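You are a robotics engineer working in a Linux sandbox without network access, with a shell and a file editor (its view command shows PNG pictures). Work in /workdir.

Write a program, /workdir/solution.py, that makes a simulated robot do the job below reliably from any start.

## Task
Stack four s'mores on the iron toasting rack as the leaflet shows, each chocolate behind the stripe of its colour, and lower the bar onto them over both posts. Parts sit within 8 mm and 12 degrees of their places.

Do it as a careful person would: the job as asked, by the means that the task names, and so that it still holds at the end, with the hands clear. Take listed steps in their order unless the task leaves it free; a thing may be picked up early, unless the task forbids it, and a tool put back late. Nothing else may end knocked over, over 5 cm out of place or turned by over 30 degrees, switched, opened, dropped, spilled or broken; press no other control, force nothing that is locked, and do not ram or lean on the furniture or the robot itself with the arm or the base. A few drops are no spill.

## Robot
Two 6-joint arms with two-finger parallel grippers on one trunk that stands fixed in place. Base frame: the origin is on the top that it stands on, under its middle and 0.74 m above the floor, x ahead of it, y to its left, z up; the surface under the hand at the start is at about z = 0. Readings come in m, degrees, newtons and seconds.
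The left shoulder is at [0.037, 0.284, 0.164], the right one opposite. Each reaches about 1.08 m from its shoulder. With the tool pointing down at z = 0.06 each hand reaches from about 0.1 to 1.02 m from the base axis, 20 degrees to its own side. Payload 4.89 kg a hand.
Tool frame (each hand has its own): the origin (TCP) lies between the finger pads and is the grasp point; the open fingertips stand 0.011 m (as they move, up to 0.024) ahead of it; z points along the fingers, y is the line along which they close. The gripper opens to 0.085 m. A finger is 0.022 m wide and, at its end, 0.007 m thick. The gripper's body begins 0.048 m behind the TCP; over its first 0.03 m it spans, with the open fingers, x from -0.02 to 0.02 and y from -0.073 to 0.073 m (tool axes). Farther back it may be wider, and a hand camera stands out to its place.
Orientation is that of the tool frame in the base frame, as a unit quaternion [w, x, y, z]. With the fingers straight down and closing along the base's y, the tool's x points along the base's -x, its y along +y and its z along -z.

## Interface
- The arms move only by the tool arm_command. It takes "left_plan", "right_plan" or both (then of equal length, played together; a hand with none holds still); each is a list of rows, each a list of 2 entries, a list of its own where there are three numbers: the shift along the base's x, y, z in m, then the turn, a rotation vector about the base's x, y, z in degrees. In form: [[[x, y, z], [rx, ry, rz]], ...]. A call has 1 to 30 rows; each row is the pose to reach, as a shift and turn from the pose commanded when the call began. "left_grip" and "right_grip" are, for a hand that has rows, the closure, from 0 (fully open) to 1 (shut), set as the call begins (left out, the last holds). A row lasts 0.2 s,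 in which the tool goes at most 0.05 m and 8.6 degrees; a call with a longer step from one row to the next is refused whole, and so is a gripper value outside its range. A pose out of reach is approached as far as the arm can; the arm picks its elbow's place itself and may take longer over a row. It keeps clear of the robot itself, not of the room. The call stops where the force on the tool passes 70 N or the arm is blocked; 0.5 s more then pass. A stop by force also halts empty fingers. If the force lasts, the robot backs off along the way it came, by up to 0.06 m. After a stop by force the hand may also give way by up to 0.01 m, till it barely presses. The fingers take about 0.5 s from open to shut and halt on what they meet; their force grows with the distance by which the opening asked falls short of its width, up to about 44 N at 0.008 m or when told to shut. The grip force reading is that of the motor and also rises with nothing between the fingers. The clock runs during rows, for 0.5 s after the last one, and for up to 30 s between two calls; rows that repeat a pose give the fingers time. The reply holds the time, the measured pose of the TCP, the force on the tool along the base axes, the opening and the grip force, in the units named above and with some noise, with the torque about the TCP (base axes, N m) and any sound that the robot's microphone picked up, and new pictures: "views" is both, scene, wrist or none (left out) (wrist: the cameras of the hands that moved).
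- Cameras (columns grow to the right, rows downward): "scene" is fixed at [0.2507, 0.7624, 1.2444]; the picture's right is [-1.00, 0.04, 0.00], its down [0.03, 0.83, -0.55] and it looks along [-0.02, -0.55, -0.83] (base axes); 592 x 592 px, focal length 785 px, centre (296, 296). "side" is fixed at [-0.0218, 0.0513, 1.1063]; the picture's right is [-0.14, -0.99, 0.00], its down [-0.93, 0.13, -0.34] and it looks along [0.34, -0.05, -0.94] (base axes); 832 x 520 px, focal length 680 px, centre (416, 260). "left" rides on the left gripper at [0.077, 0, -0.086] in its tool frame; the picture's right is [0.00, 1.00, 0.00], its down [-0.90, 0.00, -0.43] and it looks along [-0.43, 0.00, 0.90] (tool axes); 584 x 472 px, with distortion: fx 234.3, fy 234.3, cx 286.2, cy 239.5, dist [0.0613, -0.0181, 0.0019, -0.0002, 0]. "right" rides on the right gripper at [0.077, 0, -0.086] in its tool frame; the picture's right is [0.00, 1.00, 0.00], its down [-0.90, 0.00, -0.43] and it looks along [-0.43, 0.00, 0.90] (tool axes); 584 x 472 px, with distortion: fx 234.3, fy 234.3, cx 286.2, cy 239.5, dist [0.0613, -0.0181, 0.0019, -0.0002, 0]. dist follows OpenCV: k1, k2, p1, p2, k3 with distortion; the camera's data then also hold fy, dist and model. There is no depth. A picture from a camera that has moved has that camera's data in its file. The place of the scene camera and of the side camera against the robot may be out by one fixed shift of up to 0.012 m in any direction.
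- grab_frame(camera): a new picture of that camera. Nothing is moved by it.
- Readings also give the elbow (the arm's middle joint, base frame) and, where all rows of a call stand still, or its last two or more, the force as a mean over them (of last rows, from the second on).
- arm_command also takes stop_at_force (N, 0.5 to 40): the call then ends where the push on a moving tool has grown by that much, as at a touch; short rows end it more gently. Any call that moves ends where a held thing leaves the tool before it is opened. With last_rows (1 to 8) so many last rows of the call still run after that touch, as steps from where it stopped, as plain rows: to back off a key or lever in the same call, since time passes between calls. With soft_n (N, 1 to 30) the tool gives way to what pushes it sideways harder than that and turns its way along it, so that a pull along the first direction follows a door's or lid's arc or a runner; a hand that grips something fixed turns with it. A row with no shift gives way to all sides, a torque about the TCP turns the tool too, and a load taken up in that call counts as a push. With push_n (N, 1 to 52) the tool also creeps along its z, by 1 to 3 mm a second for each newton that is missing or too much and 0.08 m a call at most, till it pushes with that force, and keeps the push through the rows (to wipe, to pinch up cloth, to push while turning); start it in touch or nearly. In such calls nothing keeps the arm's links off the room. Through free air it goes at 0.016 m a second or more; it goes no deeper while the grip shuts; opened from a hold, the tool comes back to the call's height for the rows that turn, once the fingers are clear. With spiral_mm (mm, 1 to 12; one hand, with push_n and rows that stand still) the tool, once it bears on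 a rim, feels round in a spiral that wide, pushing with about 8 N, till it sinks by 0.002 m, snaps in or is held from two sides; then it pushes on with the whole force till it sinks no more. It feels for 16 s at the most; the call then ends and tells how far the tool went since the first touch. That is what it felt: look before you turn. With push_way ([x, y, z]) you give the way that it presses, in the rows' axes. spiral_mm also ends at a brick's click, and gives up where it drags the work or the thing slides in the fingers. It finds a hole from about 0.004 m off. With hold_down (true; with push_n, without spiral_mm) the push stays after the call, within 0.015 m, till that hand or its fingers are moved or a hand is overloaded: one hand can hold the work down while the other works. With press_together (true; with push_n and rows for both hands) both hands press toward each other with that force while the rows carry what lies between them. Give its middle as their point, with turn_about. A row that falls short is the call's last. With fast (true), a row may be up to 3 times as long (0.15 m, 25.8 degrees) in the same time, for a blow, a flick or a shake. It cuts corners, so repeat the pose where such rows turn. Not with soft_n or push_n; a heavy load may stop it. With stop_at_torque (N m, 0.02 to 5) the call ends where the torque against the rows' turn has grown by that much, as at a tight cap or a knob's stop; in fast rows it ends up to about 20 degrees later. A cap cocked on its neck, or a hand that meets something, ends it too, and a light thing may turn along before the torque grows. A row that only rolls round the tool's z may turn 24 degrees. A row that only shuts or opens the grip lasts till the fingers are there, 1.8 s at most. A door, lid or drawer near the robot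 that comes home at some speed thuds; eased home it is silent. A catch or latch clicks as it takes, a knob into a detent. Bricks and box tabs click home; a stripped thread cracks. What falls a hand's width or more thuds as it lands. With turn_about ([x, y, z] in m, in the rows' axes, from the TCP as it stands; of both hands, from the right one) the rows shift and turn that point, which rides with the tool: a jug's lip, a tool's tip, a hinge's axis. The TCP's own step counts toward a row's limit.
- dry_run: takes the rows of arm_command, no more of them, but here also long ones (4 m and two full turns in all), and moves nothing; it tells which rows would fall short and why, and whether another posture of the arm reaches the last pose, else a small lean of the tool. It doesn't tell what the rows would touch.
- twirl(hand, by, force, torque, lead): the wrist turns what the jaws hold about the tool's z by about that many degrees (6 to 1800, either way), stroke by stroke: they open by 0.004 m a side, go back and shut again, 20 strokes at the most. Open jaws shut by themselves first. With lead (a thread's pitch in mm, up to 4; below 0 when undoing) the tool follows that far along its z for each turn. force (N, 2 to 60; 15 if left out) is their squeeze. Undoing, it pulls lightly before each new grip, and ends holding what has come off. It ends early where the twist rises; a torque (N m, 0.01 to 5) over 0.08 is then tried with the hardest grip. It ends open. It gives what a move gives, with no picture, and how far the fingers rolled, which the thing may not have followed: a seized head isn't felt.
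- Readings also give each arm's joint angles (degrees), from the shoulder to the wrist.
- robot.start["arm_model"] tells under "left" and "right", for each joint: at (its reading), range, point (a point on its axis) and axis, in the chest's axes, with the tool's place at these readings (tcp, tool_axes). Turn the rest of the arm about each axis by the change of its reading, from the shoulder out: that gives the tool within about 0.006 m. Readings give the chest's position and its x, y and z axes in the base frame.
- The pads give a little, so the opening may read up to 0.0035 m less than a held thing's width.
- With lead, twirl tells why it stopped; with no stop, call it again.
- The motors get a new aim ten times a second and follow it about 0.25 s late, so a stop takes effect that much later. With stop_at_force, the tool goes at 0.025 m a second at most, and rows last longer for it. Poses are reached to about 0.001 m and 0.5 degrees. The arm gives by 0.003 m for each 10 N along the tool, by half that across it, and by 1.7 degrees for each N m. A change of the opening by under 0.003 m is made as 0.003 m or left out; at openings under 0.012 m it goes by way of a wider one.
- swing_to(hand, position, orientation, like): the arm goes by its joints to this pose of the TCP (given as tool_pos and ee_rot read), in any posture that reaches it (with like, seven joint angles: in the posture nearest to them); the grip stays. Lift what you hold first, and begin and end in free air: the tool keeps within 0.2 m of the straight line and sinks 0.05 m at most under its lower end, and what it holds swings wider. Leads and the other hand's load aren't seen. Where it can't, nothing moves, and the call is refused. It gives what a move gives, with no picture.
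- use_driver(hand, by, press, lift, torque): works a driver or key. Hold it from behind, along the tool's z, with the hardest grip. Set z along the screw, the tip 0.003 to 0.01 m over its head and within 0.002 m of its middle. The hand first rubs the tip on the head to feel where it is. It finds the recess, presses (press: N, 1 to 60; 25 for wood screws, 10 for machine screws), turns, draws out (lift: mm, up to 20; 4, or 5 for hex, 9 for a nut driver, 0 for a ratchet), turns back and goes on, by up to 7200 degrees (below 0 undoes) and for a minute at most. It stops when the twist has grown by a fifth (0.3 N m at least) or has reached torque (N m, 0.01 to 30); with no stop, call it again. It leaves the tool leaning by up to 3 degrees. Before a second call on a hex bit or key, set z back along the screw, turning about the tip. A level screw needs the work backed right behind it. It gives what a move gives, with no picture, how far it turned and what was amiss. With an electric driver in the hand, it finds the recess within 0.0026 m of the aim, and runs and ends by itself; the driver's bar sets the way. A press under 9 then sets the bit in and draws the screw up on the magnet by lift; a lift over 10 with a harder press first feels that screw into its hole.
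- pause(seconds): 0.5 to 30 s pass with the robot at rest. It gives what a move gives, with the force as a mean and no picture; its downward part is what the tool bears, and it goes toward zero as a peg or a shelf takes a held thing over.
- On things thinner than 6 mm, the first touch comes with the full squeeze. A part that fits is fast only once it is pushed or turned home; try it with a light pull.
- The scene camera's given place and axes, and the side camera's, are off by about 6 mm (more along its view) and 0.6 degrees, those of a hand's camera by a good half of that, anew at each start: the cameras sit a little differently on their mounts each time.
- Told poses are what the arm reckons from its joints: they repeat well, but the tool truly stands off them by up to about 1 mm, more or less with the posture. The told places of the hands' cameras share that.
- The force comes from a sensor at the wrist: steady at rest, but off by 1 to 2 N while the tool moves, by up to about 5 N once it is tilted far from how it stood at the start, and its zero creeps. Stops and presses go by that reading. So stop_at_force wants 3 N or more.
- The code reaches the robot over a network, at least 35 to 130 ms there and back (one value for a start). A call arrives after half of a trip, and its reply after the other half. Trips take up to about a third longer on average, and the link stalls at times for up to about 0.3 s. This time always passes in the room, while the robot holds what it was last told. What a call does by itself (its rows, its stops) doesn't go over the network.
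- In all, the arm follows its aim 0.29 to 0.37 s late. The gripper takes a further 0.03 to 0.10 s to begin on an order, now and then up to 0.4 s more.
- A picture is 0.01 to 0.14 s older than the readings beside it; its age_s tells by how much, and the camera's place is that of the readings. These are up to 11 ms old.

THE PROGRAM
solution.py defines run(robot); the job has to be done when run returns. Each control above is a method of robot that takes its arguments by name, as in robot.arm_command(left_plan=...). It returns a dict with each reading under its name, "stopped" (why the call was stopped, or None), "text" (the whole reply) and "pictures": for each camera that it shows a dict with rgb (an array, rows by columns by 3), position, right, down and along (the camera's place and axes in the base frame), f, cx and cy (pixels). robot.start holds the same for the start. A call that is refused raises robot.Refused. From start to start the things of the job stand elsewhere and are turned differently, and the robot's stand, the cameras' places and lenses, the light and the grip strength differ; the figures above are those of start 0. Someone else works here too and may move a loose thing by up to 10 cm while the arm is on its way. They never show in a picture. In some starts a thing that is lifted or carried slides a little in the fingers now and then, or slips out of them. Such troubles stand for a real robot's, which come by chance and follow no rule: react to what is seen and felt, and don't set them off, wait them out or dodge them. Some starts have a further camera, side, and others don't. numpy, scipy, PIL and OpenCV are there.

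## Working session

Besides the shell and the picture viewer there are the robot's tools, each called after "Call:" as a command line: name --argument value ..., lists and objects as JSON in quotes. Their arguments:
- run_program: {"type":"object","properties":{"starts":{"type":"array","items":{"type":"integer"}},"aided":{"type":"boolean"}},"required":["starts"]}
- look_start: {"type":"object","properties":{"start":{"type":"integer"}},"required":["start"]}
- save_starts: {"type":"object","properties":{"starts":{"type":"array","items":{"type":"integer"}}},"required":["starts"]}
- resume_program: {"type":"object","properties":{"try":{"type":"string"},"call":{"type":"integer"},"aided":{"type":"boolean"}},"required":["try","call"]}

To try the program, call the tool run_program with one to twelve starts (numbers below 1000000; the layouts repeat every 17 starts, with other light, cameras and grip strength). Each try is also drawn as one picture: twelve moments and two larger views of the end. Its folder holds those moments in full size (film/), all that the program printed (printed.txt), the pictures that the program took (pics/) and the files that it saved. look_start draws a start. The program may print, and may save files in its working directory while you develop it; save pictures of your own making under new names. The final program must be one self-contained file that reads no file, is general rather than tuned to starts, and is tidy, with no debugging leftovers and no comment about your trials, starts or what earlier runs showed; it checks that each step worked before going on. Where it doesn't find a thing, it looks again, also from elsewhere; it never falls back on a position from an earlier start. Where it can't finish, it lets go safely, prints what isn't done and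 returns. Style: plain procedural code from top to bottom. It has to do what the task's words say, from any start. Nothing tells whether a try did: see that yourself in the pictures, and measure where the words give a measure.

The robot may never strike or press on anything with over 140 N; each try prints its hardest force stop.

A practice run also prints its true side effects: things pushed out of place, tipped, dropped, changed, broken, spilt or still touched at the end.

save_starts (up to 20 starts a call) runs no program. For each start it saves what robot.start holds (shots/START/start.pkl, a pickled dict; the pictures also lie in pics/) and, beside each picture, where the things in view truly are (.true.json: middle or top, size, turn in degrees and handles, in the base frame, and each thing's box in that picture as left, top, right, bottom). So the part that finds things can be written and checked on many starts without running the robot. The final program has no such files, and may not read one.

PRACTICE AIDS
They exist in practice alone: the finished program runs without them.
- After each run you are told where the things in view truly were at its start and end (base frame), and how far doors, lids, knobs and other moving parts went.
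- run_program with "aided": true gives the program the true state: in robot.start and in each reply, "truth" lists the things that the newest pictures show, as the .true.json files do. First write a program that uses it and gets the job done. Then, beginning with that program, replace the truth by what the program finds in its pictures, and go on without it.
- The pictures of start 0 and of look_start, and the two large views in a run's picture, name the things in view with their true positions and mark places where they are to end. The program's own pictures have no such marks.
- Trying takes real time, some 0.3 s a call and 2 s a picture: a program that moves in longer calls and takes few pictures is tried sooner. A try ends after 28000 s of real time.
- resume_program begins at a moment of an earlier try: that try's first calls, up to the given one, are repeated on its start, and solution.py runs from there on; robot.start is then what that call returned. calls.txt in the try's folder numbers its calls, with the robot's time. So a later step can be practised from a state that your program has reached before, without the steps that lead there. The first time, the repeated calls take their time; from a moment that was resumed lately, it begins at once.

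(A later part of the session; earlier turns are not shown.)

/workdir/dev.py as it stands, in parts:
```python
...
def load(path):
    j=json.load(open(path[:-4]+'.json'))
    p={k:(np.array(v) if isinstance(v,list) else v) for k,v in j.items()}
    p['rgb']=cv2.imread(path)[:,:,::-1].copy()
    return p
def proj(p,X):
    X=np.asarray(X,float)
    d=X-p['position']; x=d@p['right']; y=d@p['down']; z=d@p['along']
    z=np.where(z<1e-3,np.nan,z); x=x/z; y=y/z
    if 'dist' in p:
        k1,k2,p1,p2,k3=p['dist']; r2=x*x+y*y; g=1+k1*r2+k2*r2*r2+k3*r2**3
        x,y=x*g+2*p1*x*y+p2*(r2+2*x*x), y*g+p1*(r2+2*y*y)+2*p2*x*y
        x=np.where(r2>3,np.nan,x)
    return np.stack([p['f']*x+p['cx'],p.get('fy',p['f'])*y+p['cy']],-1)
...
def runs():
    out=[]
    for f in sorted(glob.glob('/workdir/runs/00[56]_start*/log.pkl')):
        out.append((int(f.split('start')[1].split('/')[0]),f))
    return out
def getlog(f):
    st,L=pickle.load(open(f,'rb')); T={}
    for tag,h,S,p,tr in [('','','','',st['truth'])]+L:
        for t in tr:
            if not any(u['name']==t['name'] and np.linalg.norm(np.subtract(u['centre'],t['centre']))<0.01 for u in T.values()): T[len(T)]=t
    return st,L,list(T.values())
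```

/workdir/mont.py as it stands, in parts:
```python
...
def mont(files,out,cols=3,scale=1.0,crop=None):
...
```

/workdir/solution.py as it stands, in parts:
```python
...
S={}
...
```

View /workdir/v/a.png

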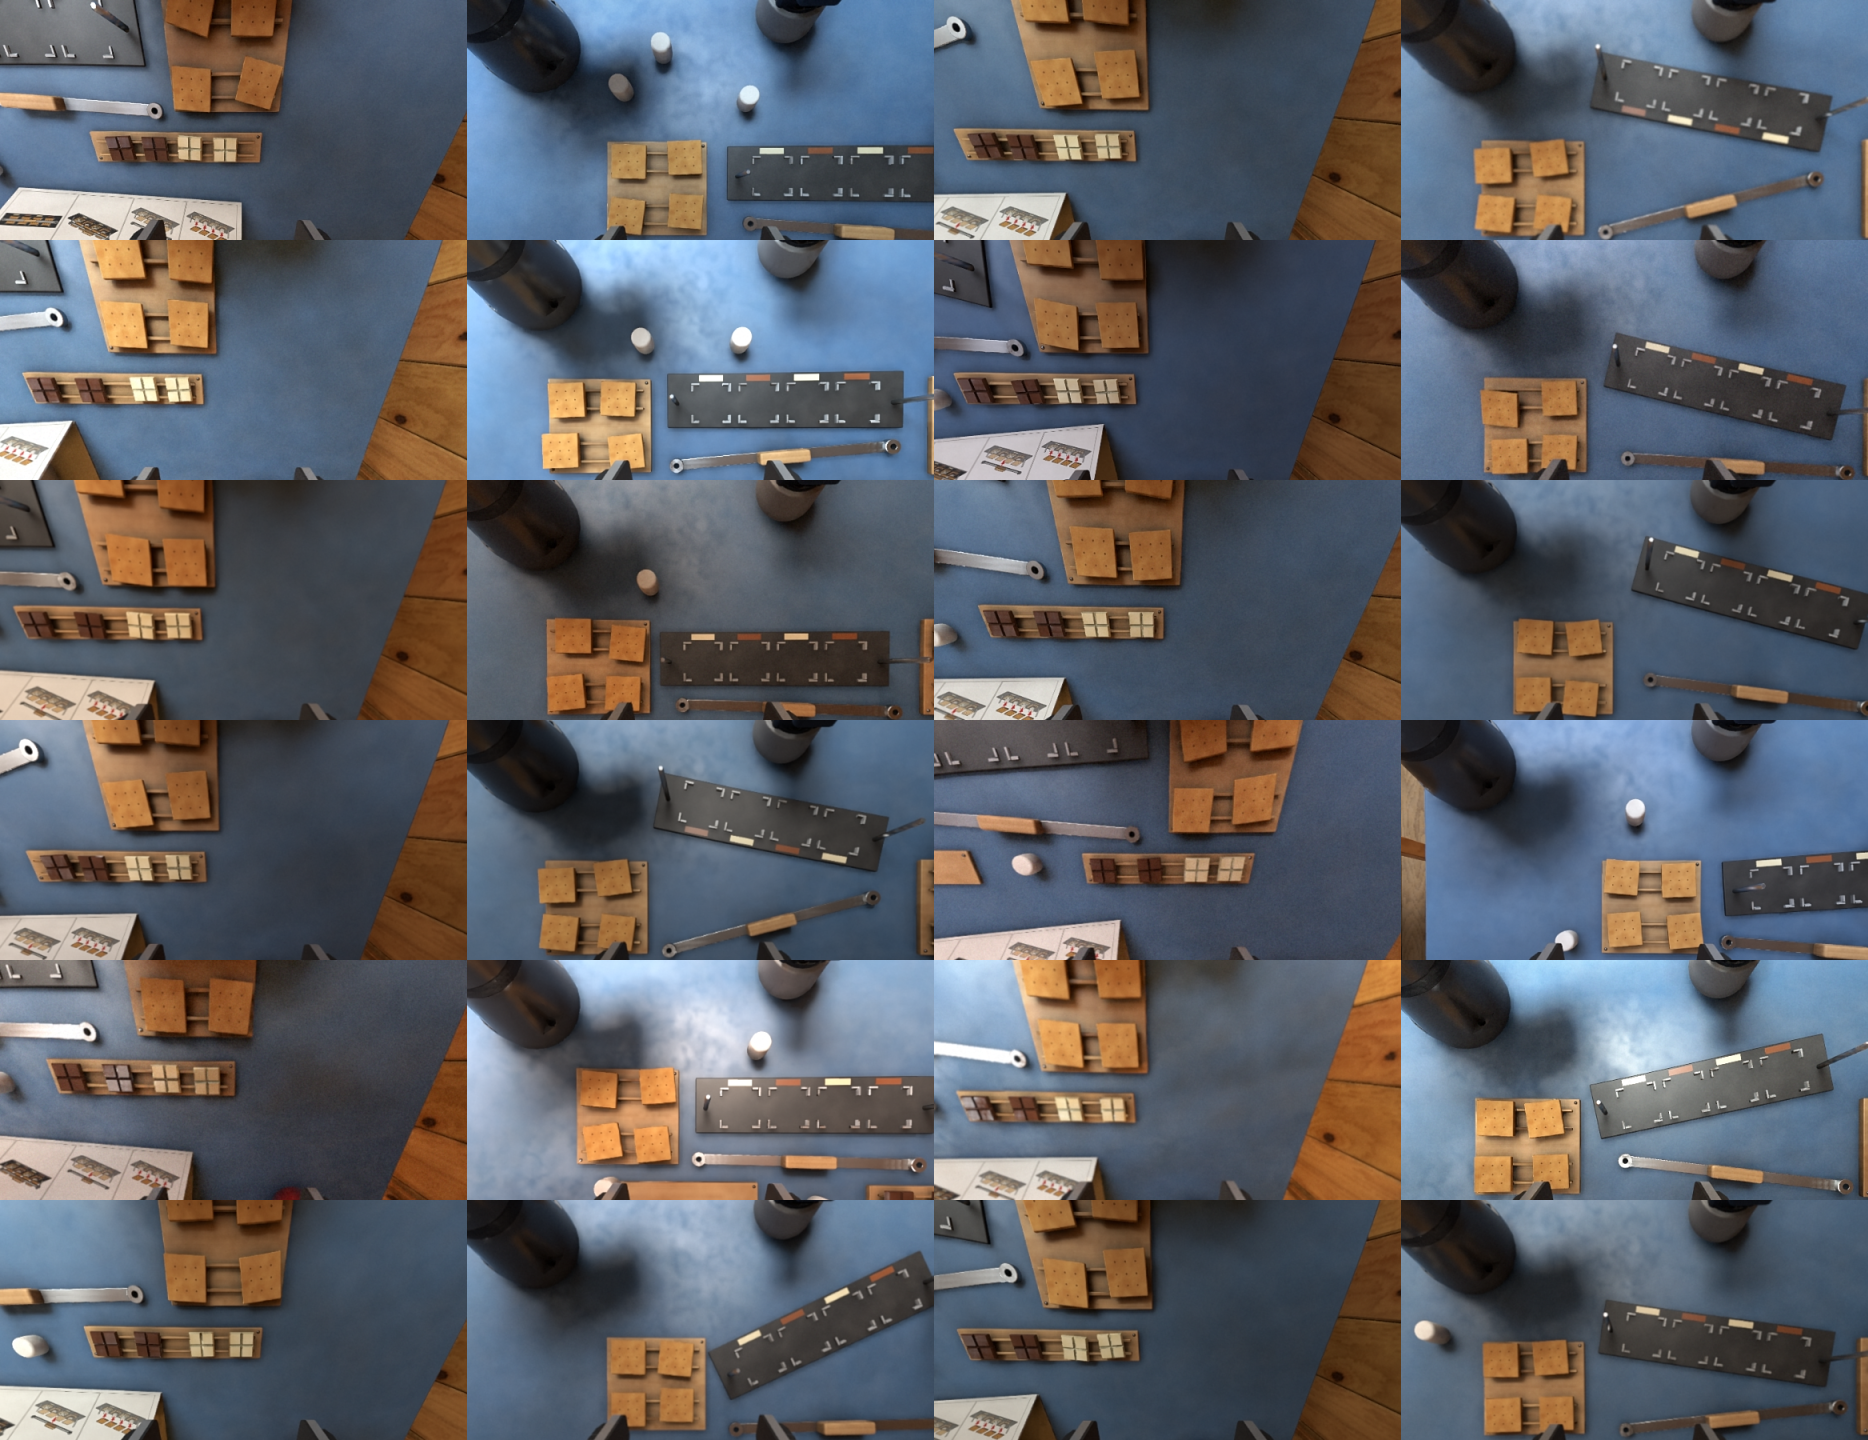

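```bash
cd /workdir; mkdir -p src; cat > src/10_core.py <<'E'
# ---------------------------------------------------------------- poses

def frame(position=(0, 0, 0), rotation=np.eye(3)):
    pose = np.eye(4)
    pose[:3, :3], pose[:3, 3] = rotation, position
    return pose


def turn(x=0.0, y=0.0, z=0.0):
    """Rotation matrix of a rotation vector in degrees."""
    return cv2.Rodrigues(np.radians([x, y, z]).astype(float))[0]


def turn_of(rotation):
    return Rotation.from_matrix(rotation).as_rotvec(degrees=True)


def yaw_of(pose):
    return np.degrees(np.arctan2(pose[1, 0], pose[0, 0]))


def tilt_of(pose):
    """Angle between a thing's own axis and the vertical, 0 to 90 degrees."""
    return np.degrees(np.arccos(min(1.0, abs(pose[2, 2]))))


def wrap(angle, period=360.0):
    return (angle + period / 2) % period - period / 2


def apply(pose, points):
    return np.asarray(points) @ pose[:3, :3].T + pose[:3, 3]


def shifted(pose, shift):
    return frame(pose[:3, 3] + shift, pose[:3, :3])


def gap(a, b):
    """Level distance between two poses."""
    return np.linalg.norm(a[:2, 3] - b[:2, 3])


def pointing_down(yaw, lean=0.0):
    """Tool axes, leaning about the line along which the fingers close."""
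    return turn(z=yaw) @ turn(y=180 + lean)


def tip_depth(opening):
    """How far the fingertips stand ahead of the TCP."""
    return np.interp(opening, [0.017, 0.034, 0.047, 0.0595, 0.0724, 0.0853],
                     [0.0242, 0.0231, 0.0215, 0.0191, 0.0155, 0.011])


# ---------------------------------------------------------------- pictures

def project(view, points):
    """Pixels of base-frame points; far outside the picture where they can't be seen."""
    local = (np.asarray(points) - view["pose"][:3, 3]) @ view["pose"][:3, :3]
    depth = np.maximum(local[..., 2], 1e-3)
    x, y = local[..., 0] / depth, local[..., 1] / depth
    k1, k2, p1, p2, k3 = view["dist"]
    r2 = np.minimum(x * x + y * y, 3.0)
    grow = 1 + r2 * (k1 + r2 * (k2 + r2 * k3))
    u = x * grow + 2 * p1 * x * y / (1 + (r2 >= 3) * (x * x + y * y)) + p2 * (r2 + 2 * np.minimum(x * x, 3))
    v = y * grow + 2 * p2 * x * y / (1 + (r2 >= 3) * (x * x + y * y)) + p1 * (r2 + 2 * np.minimum(y * y, 3))
    return np.clip(np.stack([u, v], -1) * view["focal"] + view["centre"], -5000, 5000)


def sample(image, pixels):
    pixels = np.asarray(pixels, np.float32)
    return cv2.remap(image, pixels[..., 0], pixels[..., 1], cv2.INTER_LINEAR)


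def blot(view, mask, points, margin=3):
    """Clears the outline of a convex body from a mask."""
    hull = cv2.convexHull(np.round(project(view, points)).astype(np.int32))
    cv2.fillConvexPoly(mask, hull, 0)
    if margin:
        cv2.polylines(mask, [hull], True, 0, 2 * margin)


def make_view(picture, tool, opening, mount):
    """A hand camera's picture with its pose and a mask of what the gripper leaves free."""
    told = frame(picture["position"], np.column_stack([picture[k] for k in ("right", "down", "along")]))
    rgb = cv2.GaussianBlur(picture["rgb"].astype(np.float32), (0, 0), 0.7)
    view = {"rgb": rgb, "told": told, "pose": told @ mount, "tool": tool, "dist": picture["dist"],
            "focal": np.array([picture["f"], picture["fy"]]), "centre": np.array([picture["cx"], picture["cy"]])}
    free = np.zeros(rgb.shape[:2], np.float32)
    free[2:-2, 2:-2] = 1
    half, tip = opening / 2, tip_depth(opening)
    for side in (-1, 1):
        pad = [(x, side * y, z) for x in (-0.011, 0.011) for y in (half, half + 0.008) for z in (tip, tip - 0.04)]
        links = [(x, side * y, z) for x in (-0.019, 0.019)
                 for y, z in ((half + 0.002, tip - 0.04), (half + 0.027, tip - 0.03), (0.075, -0.055),
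                              (0.06, -0.08), (min(half, 0.012), -0.075))]
        blot(view, free, apply(tool, pad), 2)
        blot(view, free, apply(tool, links), 4)
    blot(view, free, apply(tool, box((0, 0, -0.068), (0.06, 0.07, 0.03))), 4)
    view["free"] = free
    return view


def box(centre, size):
    return np.array(list(product((-0.5, 0.5), repeat=3))) * size + centre


def disc(centre, radius, count=12):
    angles = np.arange(count) * 2 * np.pi / count
    return np.column_stack([np.cos(angles), np.sin(angles), 0 * angles]) * radius + centre


def outline(view, pose, body, spacing):
    """Points on the silhouette of a convex body (in its own frame) and their outward normals in the picture."""
    pixels = project(view, apply(pose, body)).astype(np.float32)
    corners = cv2.convexHull(pixels, returnPoints=False)[:, 0]
    ahead = np.roll(corners, -1)
    run = np.concatenate([[0], np.cumsum(np.linalg.norm(body[ahead] - body[corners], axis=1))])
    count = max(8, int(run[-1] / spacing))
    along = (np.arange(count) + 0.5) * run[-1] / count
    side = np.minimum(np.searchsorted(run, along, "right") - 1, len(corners) - 1)
    share = ((along - run[side]) / (run[side + 1] - run[side] + 1e-9))[:, None]
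    start, edge = body[corners[side]], body[ahead[side]] - body[corners[side]]
    points = start + share * edge
    tangent = project(view, apply(pose, points + 0.02 * edge)) - project(view, apply(pose, points))
    normals = tangent[:, ::-1] * (1, -1)
    return points, normals / (np.linalg.norm(normals, axis=1, keepdims=True) + 1e-9)


def find_edges(view, pose, shape, reach):
    """Looks up to reach pixels to either side of a shape's outlines for the edges in the picture."""
    pieces = [outline(view, pose, body, spacing) for body, _, spacing in shape]
    points, normals = (np.vstack(part) for part in zip(*pieces))
    piece = np.repeat(np.arange(len(shape)), [len(p) for p, _ in pieces])
    inside = np.array([contrast for _, contrast, _ in shape], float)[piece]
    steps = np.arange(-reach - 1.5, reach + 1.6, 0.5)
    pixels = project(view, apply(pose, points))
    line = pixels[:, None] + steps[:, None] * normals[:, None]
    profile, free = sample(view["rgb"], line), sample(view["free"], line) > 0.99
    fall = (profile[:, :-4] - profile[:, 4:]) / (profile.mean(1, keepdims=True) + 10)
    strength = np.where(inside.any(1)[:, None], (fall * inside[:, None]).sum(2), np.sqrt((fall ** 2).mean(2)))
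    middle = strength[:, 1:-1]
    peaks = (middle >= strength[:, :-2]) & (middle > strength[:, 2:]) & free[:, 3:-3] & (middle > 0)
    merit = peaks * np.sqrt(np.abs(middle)) * np.exp(-0.5 * (steps[3:-3] / reach) ** 2)
    rows, best = np.arange(len(points)), merit.argmax(1)
    before, peak, after = (strength[rows, best + k] for k in range(3))
    offset = steps[3:-3][best] + 0.25 * (before - after) / np.minimum(before - 2 * peak + after, -1e-6)
    seen = free[:, len(steps) // 2]
    weight = seen * peaks[rows, best] * np.clip((peak - 0.02) / 0.08, 0, 1)
    return {"points": points, "normals": normals, "piece": piece, "seen": seen, "weight": weight,
            "offset": offset * (weight > 0), "pixels": pixels}


def match(edges, pieces=None):
    """Share of the visible outline that lies on an edge, and the share of the outline that is visible."""
    chosen = np.isin(edges["piece"], pieces) if pieces is not None else np.ones(len(edges["piece"]), bool)
    hit = edges["weight"] * np.exp(-0.5 * (edges["offset"] / 1.3) ** 2)
    return hit[chosen].sum() / max(edges["seen"][chosen].sum(), 1), edges["seen"][chosen].mean()


def fit(scenes, sigma, reaches):
    """Least-squares parameters that lay shapes on their edges; scenes(d) lists (view, pose, shape)."""
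    sigma = np.asarray(sigma, float)
    d = np.zeros(len(sigma))
    for reach in reaches:
        found = [find_edges(view, pose, shape, reach) for view, pose, shape in scenes(d)]

        def across(trial):
            return np.concatenate([((project(view, apply(pose, e["points"])) - e["pixels"]) * e["normals"]).sum(1)
                                   for (view, pose, _), e in zip(scenes(trial), found)])

        slope = np.column_stack([across(d + 0.01 * s) * 100 for s in np.diag(sigma)])
        offset, weight = (np.concatenate([e[k] for e in found]) for k in ("offset", "weight"))
        step = np.zeros(len(d))
        for scale in np.geomspace(reach, max(0.6, reach / 5), 5):
            trust = weight / (1 + ((offset - slope @ step) / scale) ** 2) ** 2
            step = np.linalg.solve(slope.T @ (slope * trust[:, None]) + np.eye(len(d)),
                                   slope.T @ (offset * trust) - d / sigma)
        d = d + step * sigma
    return d


def nudged(pose, d):
    """A pose shifted along the base axes and turned about its own middle."""
    return frame(pose[:3, 3] + d[:3], turn(*d[3:6]) @ pose[:3, :3])


def fit_pose(views, pose, shape, sigma, reaches=(6, 4, 2, 2)):
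    """Refines a pose; sigma tells how far it may be off in x, y, z and in the turns about them."""
    moving = np.flatnonzero(sigma)
    spread = np.eye(6)[:, moving]
    d = fit(lambda d: [(view, nudged(pose, spread @ d), shape) for view in views], np.array(sigma)[moving], reaches)
    return nudged(pose, spread @ d)
E
cat > src/00_head.py <<'E'
from itertools import product

import cv2
import numpy as np
from scipy.spatial import cKDTree
from scipy.spatial.transform import Rotation

E
cat > t.py <<'E'
exec(open('src/00_head.py').read()+open('src/10_core.py').read())
import dev,mont,time
np.set_printoptions(precision=2,suppress=True,linewidth=150)
def tool(S,h): q=S[h+'_ee_rot']; return frame(S[h+'_tool_pos'],Rotation.from_quat([*q[1:],q[0]]).as_matrix())
LIGHT=np.ones(3)/3; ANY=np.zeros(3)
RACK=[(box((x,-0.042,0.006),(0.04,0.01,0)),LIGHT,0.0025) for x in (-0.12,-0.04,0.04,0.12)]+[(box((0,-0.004,0.003),(0.39,0.094,0.006)),ANY,0.008)]
import pickle
out={}
for s,f in dev.runs():
    if s<30: continue
    st,L,T=dev.getlog(f)
    r=[t for t in T if 'iron' in t['name']][0]
    P0=frame([*r['centre'][:2],0],turn(z=r['yaw']))@frame([0,0.004,0])
    for h in ('left','right'):
        V=[make_view(p,tool(S,h),S[h+'_grip_width'],np.eye(4)) for tag,hh,S,p,tr in L if hh==h and tag in('calib','survey')]
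        V=[v for v in V if match(find_edges(v,P0,RACK,2),[0,1,2,3])[1]>0.45]
        def sc(d):
            M=nudged(np.eye(4),d[:6]); P=nudged(P0,[d[6],d[7],0,0,0,d[8]])
            return [(dict(v,pose=v['told']@M),P,RACK) for v in V]
        t0=time.time()
        d=fit(sc,[0.004]*3+[0.5]*3+[0.01,0.01,2],(8,6,4,3,2,2))
        es=[find_edges(*x,2) for x in sc(d)]
        res=[]
        for v,P,_ in sc(d):
            Q=fit_pose([v],P,RACK,[.01,.01,0,0,0,2],(2,2)); res.append([*(Q-P)[:2,3]*1000,yaw_of(Q)-yaw_of(P)])
        print(s,h,len(V),d[:3]*1000,d[3:6],d[6:8]*1000,d[8].round(2),'match',np.array([match(e)[0] for e in es]),'sd',np.std(res,0))
        out[s,h]=(nudged(np.eye(4),d[:6]),sc(d)[0][1])
pickle.dump(out,open('cal.pkl','wb'))
v=sc(d)[-1][0]; im=v['rgb'].astype(np.uint8); im[v['free']==0,1]+=50
e=es[-1]
for p,n in zip(e['pixels'],e['normals']): cv2.line(im,tuple(p.astype(int)),tuple((p+4*n).astype(int)),(255,0,0))
ims=[im[:,:,::-1]]
for n,w in (('084',0.0275),('104',0.0503)):
    p=dev.load(f'runs/003_start0/pics/{n}_left.png'); C=frame(p['position'],np.column_stack([p[k] for k in ('right','down','along')]))
    M=frame([0.077,0,-0.086],np.array([[0,1,0],[-.9025,0,-.4306],[-.4306,0,.9025]]).T)
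    v=make_view(p,C@np.linalg.inv(M),w,np.eye(4)); im=v['rgb'].astype(np.uint8); im[v['free']==0,1]+=50; ims.append(im[:,:,::-1])
mont.mont(ims,'v/a.png',3)
E
python3 t.py
```

```text
34 left 4 [ 1.23 -2.12 -1.42] [0.09 0.09 0.06] [-0.23 -0.25] -0.18 match [0.96 0.96 0.93 0.98] sd [0.03 0.12 0.04]
34 right 4 [-0.6   0.07  0.41] [-0.64 -0.18 -0.03] [-0.7   0.14] 0.06 match [0.93 0.96 0.92 0.98] sd [0.02 0.1  0.03]
35 left 4 [ 2.44 -3.33  0.32] [-0.04  0.12  0.43] [0.05 0.16] -0.59 match [0.97 0.98 0.94 0.96] sd [0.08 0.31 0.04]
35 right 4 [-3.    2.14  1.22] [-0.26 -0.29 -0.28] [ 0.31 -0.41] -0.24 match [0.97 0.98 0.95 0.97] sd [0.02 0.04 0.03]
37 left 4 [0.47 1.43 8.64] [-0.29  0.36  0.1 ] [0.54 0.73] -0.09 match [0.95 0.93 0.92 0.97] sd [0.03 0.13 0.02]
37 right 5 [-2.05 -0.04 -2.69] [-0.25  0.3   0.17] [0.5  0.07] -0.01 match [0.98 0.97 0.96 0.94 0.97] sd [0.02 0.08 0.01]
39 left 5 [ 3.4   0.47 10.8 ] [-0.58  0.19  0.06] [-0.47 -0.37] -0.41 match [0.96 0.98 0.98 0.94 0.97] sd [0.11 0.17 0.05]
39 right 4 [ 1.61 -0.06 -3.42] [-0.04 -0.17 -0.13] [ 0.23 -0.27] -0.29 match [0.94 0.98 0.95 0.97] sd [0.03 0.11 0.03]
41 left 4 [-1.52  0.93  1.93] [ 0.13 -0.4   0.07] [ 0.72 -0.57] 0.51 match [0.95 0.97 0.96 0.95] sd [0.02 0.05 0.03]
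41 right 5 [ 2.    1.52 -4.47] [0.07 0.25 0.22] [ 0.87 -1.  ] 0.31 match [0.84 0.92 0.97 0.95 0.95] sd [0.09 0.16 0.06]
43 left 5 [-0.29 -0.96 -0.61] [0.26 0.32 0.12] [-0.65  0.68] 0.15 match [0.94 0.96 0.89 0.92 0.96] sd [0.04 0.11 0.03]
43 right 4 [ 0.47  0.28 -0.84] [-0.07 -0.21 -0.24] [-1.27  0.06] 0.2 match [0.97 0.95 0.93 0.98] sd [0.06 0.24 0.05]
44 left 5 [-2.36 -2.95 -2.92] [-0.07 -0.16 -0.21] [0.83 1.39] 0.08 match [0.93 0.97 0.93 0.91 0.94] sd [0.06 0.22 0.05]
44 right 4 [0.25 0.2  3.03] [-0.29 -0.22 -0.16] [0.54 0.86] 0.07 match [0.95 0.95 0.92 0.96] sd [0.01 0.14 0.03]
47 left 4 [  3.64  -0.66 -10.02] [-0.26  0.29  0.35] [-0.56  0.3 ] -0.22 match [0.93 0.94 0.87 0.95] sd [0.03 0.15 0.03]
47 right 5 [5.35 2.62 5.89] [ 0.14 -0.13 -0.13] [-0.57 -0.72] -0.02 match [0.97 0.95 0.93 0.94 0.95] sd [0.15 0.23 0.06]
48 left 5 [-0.46  2.16  3.33] [-0.68  0.06  0.15] [0.49 0.15] 0.27 match [0.96 0.94 0.86 0.95 0.97] sd [0.06 0.17 0.14]
48 right 4 [ 2.74  5.15 -4.5 ] [-0.56  0.03 -0.01] [1.05 0.08] 0.49 match [0.96 0.89 0.9  0.91] sd [0.07 0.19 0.14]
49 left 4 [-2.15  2.09  1.58] [-0.14 -0.06  0.37] [0.63 0.78] -0.33 match [0.96 0.98 0.94 0.97] sd [0.04 0.1  0.03]
49 right 4 [ 0.86 -1.65 -5.32] [-0.23 -0.06  0.14] [ 0.6 -0.2] 0.02 match [0.96 0.97 0.94 0.97] sd [0.02 0.05 0.03]
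```

View /workdir/v/a.png

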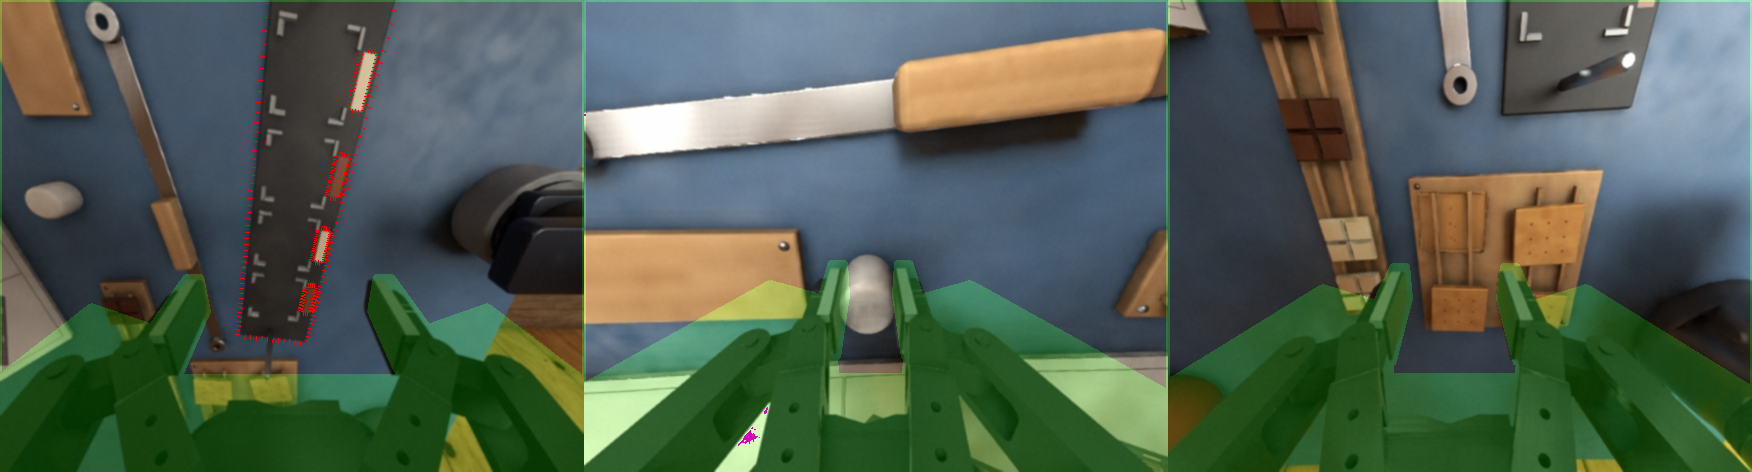

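```bash
cd /workdir; cat > lib.py <<'E'
import glob
for _f in sorted(glob.glob('/workdir/src/*.py')): exec(compile(open(_f).read(),_f,'exec'))
import dev,mont,time,pickle
np.set_printoptions(precision=2,suppress=True,linewidth=170)
def tool(S,h): q=S[h+'_ee_rot']; return frame(S[h+'_tool_pos'],Rotation.from_quat([*q[1:],q[0]]).as_matrix())
CAL=pickle.load(open('/workdir/cal.pkl','rb'))
def data(calibrated=True,only=None):
    for s,f in dev.runs():
        if (calibrated and s<30) or (only and s not in only): continue
        st,L,T=dev.getlog(f)
        V=[dict(make_view(p,tool(S,h),S[h+'_grip_width'],CAL[s,h][0] if calibrated else np.eye(4)),tag=tag,hand=h) for tag,h,S,p,tr in L]
        yield s,V,T
def draw(v,pose,shape,im=None,k=1,col=(255,0,0)):
    if im is None: im=cv2.resize(v['rgb'].astype(np.uint8),None,fx=k,fy=k,interpolation=cv2.INTER_CUBIC)
    for b,_,sp in shape:
        p,n=outline(v,pose,b,sp/2)
        for q in (project(v,apply(pose,p))+0.5)*k-0.5: cv2.circle(im,tuple(np.round(q).astype(int)),0,col,-1)
    return im
def patch(v,pose,z,hx,hy,res):
    g=np.stack(np.meshgrid(np.arange(-hx,hx,res),-np.arange(-hy,hy,res),[z]),-1)[:,:,0]
    return sample(v['rgb'],project(v,apply(pose,g))).clip(0,255).astype(np.uint8)
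def crop(v,pose,shape,half=50,k=3):
    im=draw(v,pose,shape,k=k); c=(project(v,pose[:3,3])*k).astype(int); h=half*k
    im=cv2.copyMakeBorder(im,h,h,h,h,0); c=np.clip(c,0,[584*k,472*k]); return im[c[1]:c[1]+2*h,c[0]:c[0]+2*h,::-1].copy()
E
cat > t.py <<'E'
from lib import *
ims=[]
for s,V,T in data(only=[34,39,47]):
    for v in V:
        if v['tag'].startswith('hover') and v['hand']=='left' or (v['tag'].startswith('hover') and len(ims)%5 in(0,1) and v is not V[11]):
            t=min(T,key=lambda t:np.linalg.norm(np.array(t['centre'][:2])-v['tool'][:2,3]))
            im=patch(v,frame([*t['centre'][:2],0],turn(z=t['yaw'] if v['hand']=='left' else 0)),t['foot_top_z'][1]-0.0003,0.036,0.036,0.0002)
            for k in range(-3,4): im[180+50*k,:8]=255; im[:8,180+50*k]=255; im[180+50*k,176:184,0]=255; im[176:184,180+50*k,0]=255
            ims.append(im[:,:,::-1].copy())
mont.mont(ims,'v/a.png',5)
E
python3 t.py
```

```text
(no output)
```

View /workdir/v/a.png

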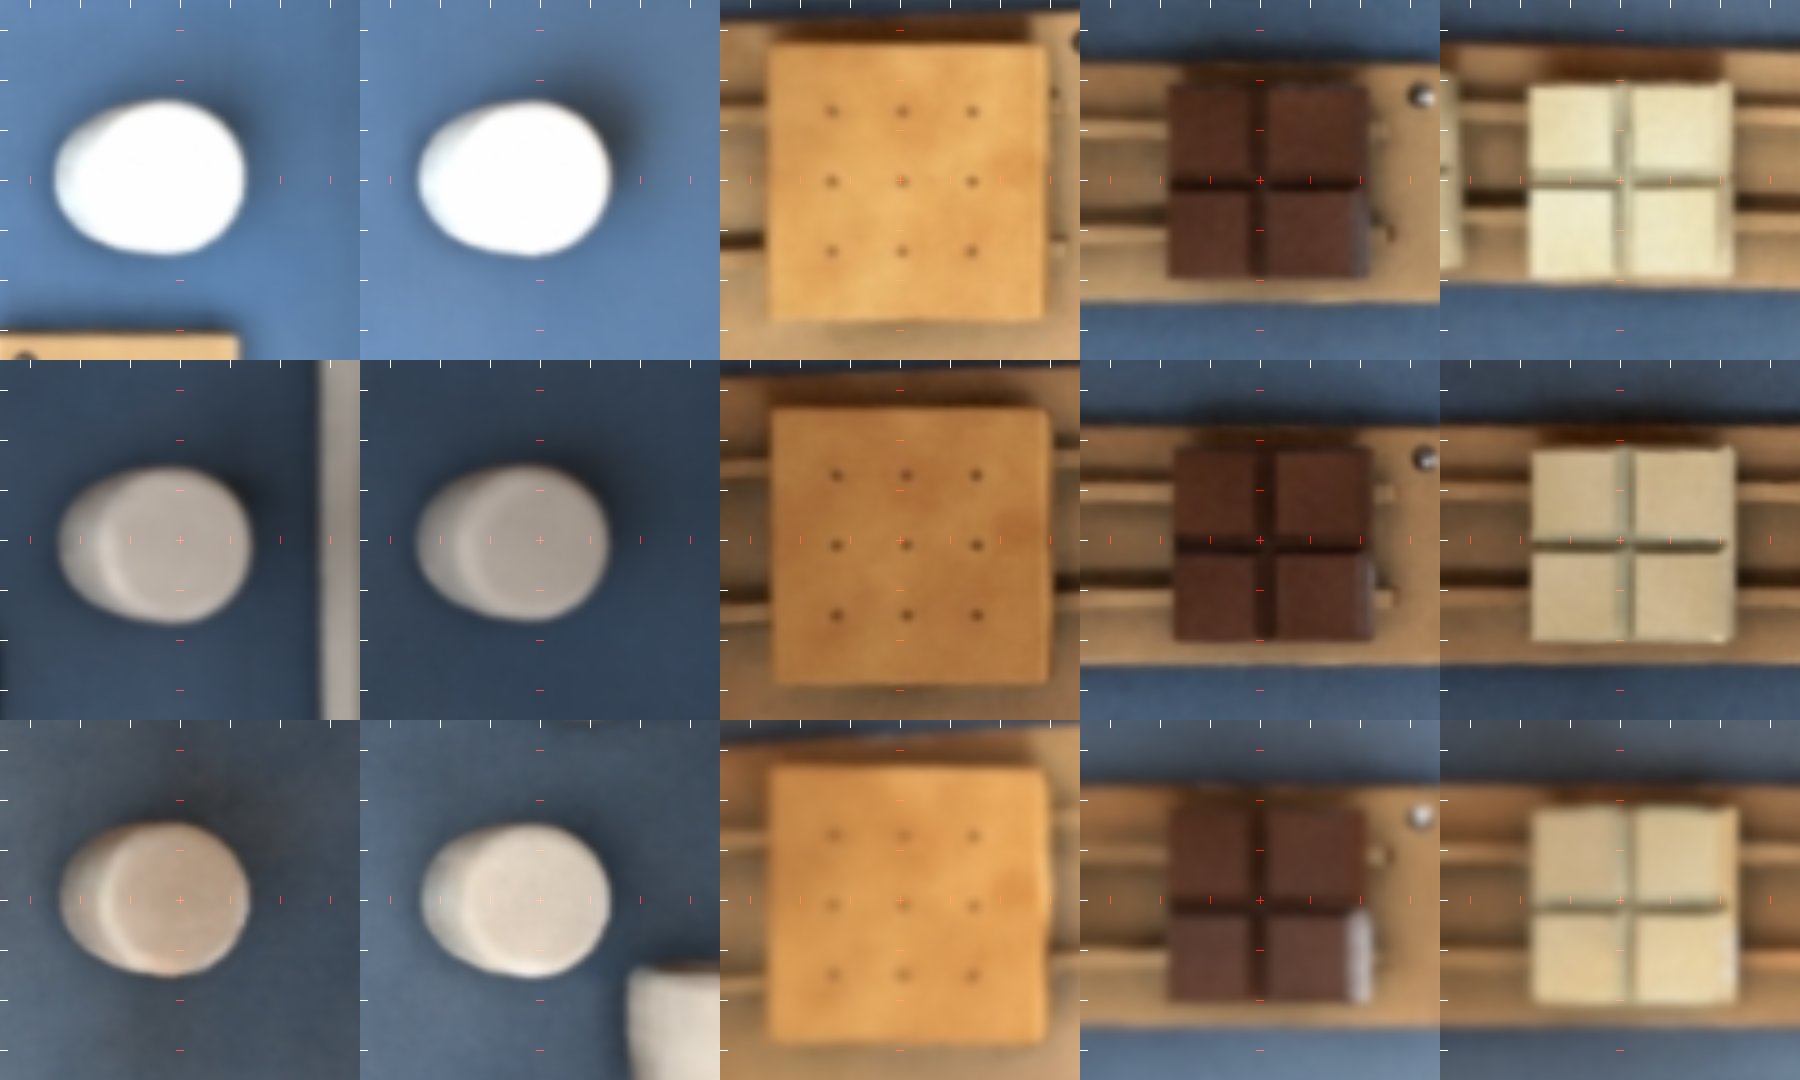

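```bash
cd /workdir; cat > t.py <<'E'
from lib import *
LIGHT=np.ones(3)/3; ANY=np.zeros(3)
from scipy.optimize import minimize
D=list(data())
def marsh(r0,r1,z1,r2,z2):
    return np.vstack([disc((0,0,z),r,24) for r,z in ((r0,0),(r1,z1),(r1,-z1),(r2,z2),(r2,-z2))])
obs=[]
for s,V,T in D:
    for t in T:
        if 'marsh' in t['name'] and t['tilt']==0:
            P=frame(t['centre']); sh=[(marsh(.016,.0152,.011,.013,.015),ANY,.002)]
            for v in V:
                if v['tag']!='survey' and np.linalg.norm(v['pose'][:3,3]-t['centre'])<0.3 and match(find_edges(v,P,sh,3))[1]>0.99:
                    obs.append((v,fit_pose([v],P,sh,[.005,.005,0,0,0,0])))
print(len(obs))
def cost(x):
    sh=[(marsh(*x/1000),ANY,.002)]; c=0
    for v,P in obs:
        e=find_edges(v,P,sh,2); c+=np.mean(np.log1p((e['offset']/0.5)**2)*e['weight'])
    return c/len(obs)
r=minimize(cost,[16,15.2,11,13,15.],method='Nelder-Mead',options=dict(maxfev=250,xatol=.05)); print(r.x,r.fun,cost(np.array([16,15.2,11,13,15.])))
# bar
s,V,T=D[0]
def sc_(c,sz): return frame(c,np.diag(sz))
P0=frame([0.349,-0.009,0],turn(z=-84.3))
Vs=[v for v in V if v['tag'] in('bar','calib') or v['hand']=='left' and 'hover' in v['tag']]
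U=box((0,0,0),(1,1,1)); C=disc((0,0,0),1,24); CY=np.vstack([disc((0,0,z),1,24) for z in (0,1)])
x0=np.array([0,0,0, 80,18,22, 16,3, 12,6,5.5,180.])
def sc(d):
    x=x0+d; P=nudged(P0,[x[0]/1000,x[1]/1000,0,0,0,x[2]]); L,W,H,w,t,ro,h,ri,e=x[3:]/1000; o=[]
    for v in Vs:
        o.append((v,P@sc_((0,0,(H+.003)/2),(L,W,H-.003)),[(U,ANY,0.1)]))
        for k in(-1,1):
            o.append((v,P@sc_((k*0.105,0,t/2),(0.11,w,t)),[(U,ANY,0.1)]))
            o.append((v,P@sc_((k*e,0,0),(ro,ro,h)),[(CY,ANY,0.3)]))
            o.append((v,P@sc_((k*e,0,h),(ri,ri,1)),[(C,ANY,0.4)]))
    return o
d=fit(sc,[3,3,1,3,3,3,2,2,2,2,2,2],(6,4,3,2,2,2)); print(x0+d)
ims=[]
for v in Vs[-5:]+Vs[3:4]:
    im=None
    for vv,P,sh in sc(d):
        if vv is v: im=draw(v,P,sh,im,2)
    ims.append(im[:,:,::-1])
mont.mont([ims[3][0:800,400:800],ims[0][0:800,400:800],ims[4][150:950,0:400],ims[4][150:950,400:800]],'v/a.png',4,1.2)
for s,V,T in D[:4]:
  for h in('left','right'):
    Vs=[v for v in V if v['hand']==h and v['tag']=='calib']; P=CAL[s,h][1]
    def sc(d): return [(v,P@sc_((k*(0.18+d[0]),d[1],0.006),(0.004+d[2],0.004+d[2],0.069+d[3])),[(CY,ANY,0.1)]) for v in Vs for k in(-1,1)]
    print('post',fit(sc,[.002]*4,(4,3,2,2))*1000)
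E
python3 t.py
```

```text
94
[16.1  15.61 11.22 13.19 15.51] 0.46128156972998163 0.7266803452030477
[ -0.84  -0.26  -0.28  77.04  18.04  24.09  16.84   3.9   11.6   10.01   4.68 177.94]
post [-2.01  0.88  0.19  2.05]
post [-2.11  0.69  0.01  2.46]
post [-1.86  1.11 -0.1  -1.14]
post [-2.24  0.98 -0.16 -1.21]
post [-2.41  0.89 -0.02 -1.1 ]
post [-2.12  0.94  0.07  1.65]
post [-1.77  1.04 -0.1  -1.  ]
post [-1.38  1.13 -0.04  2.43]
```

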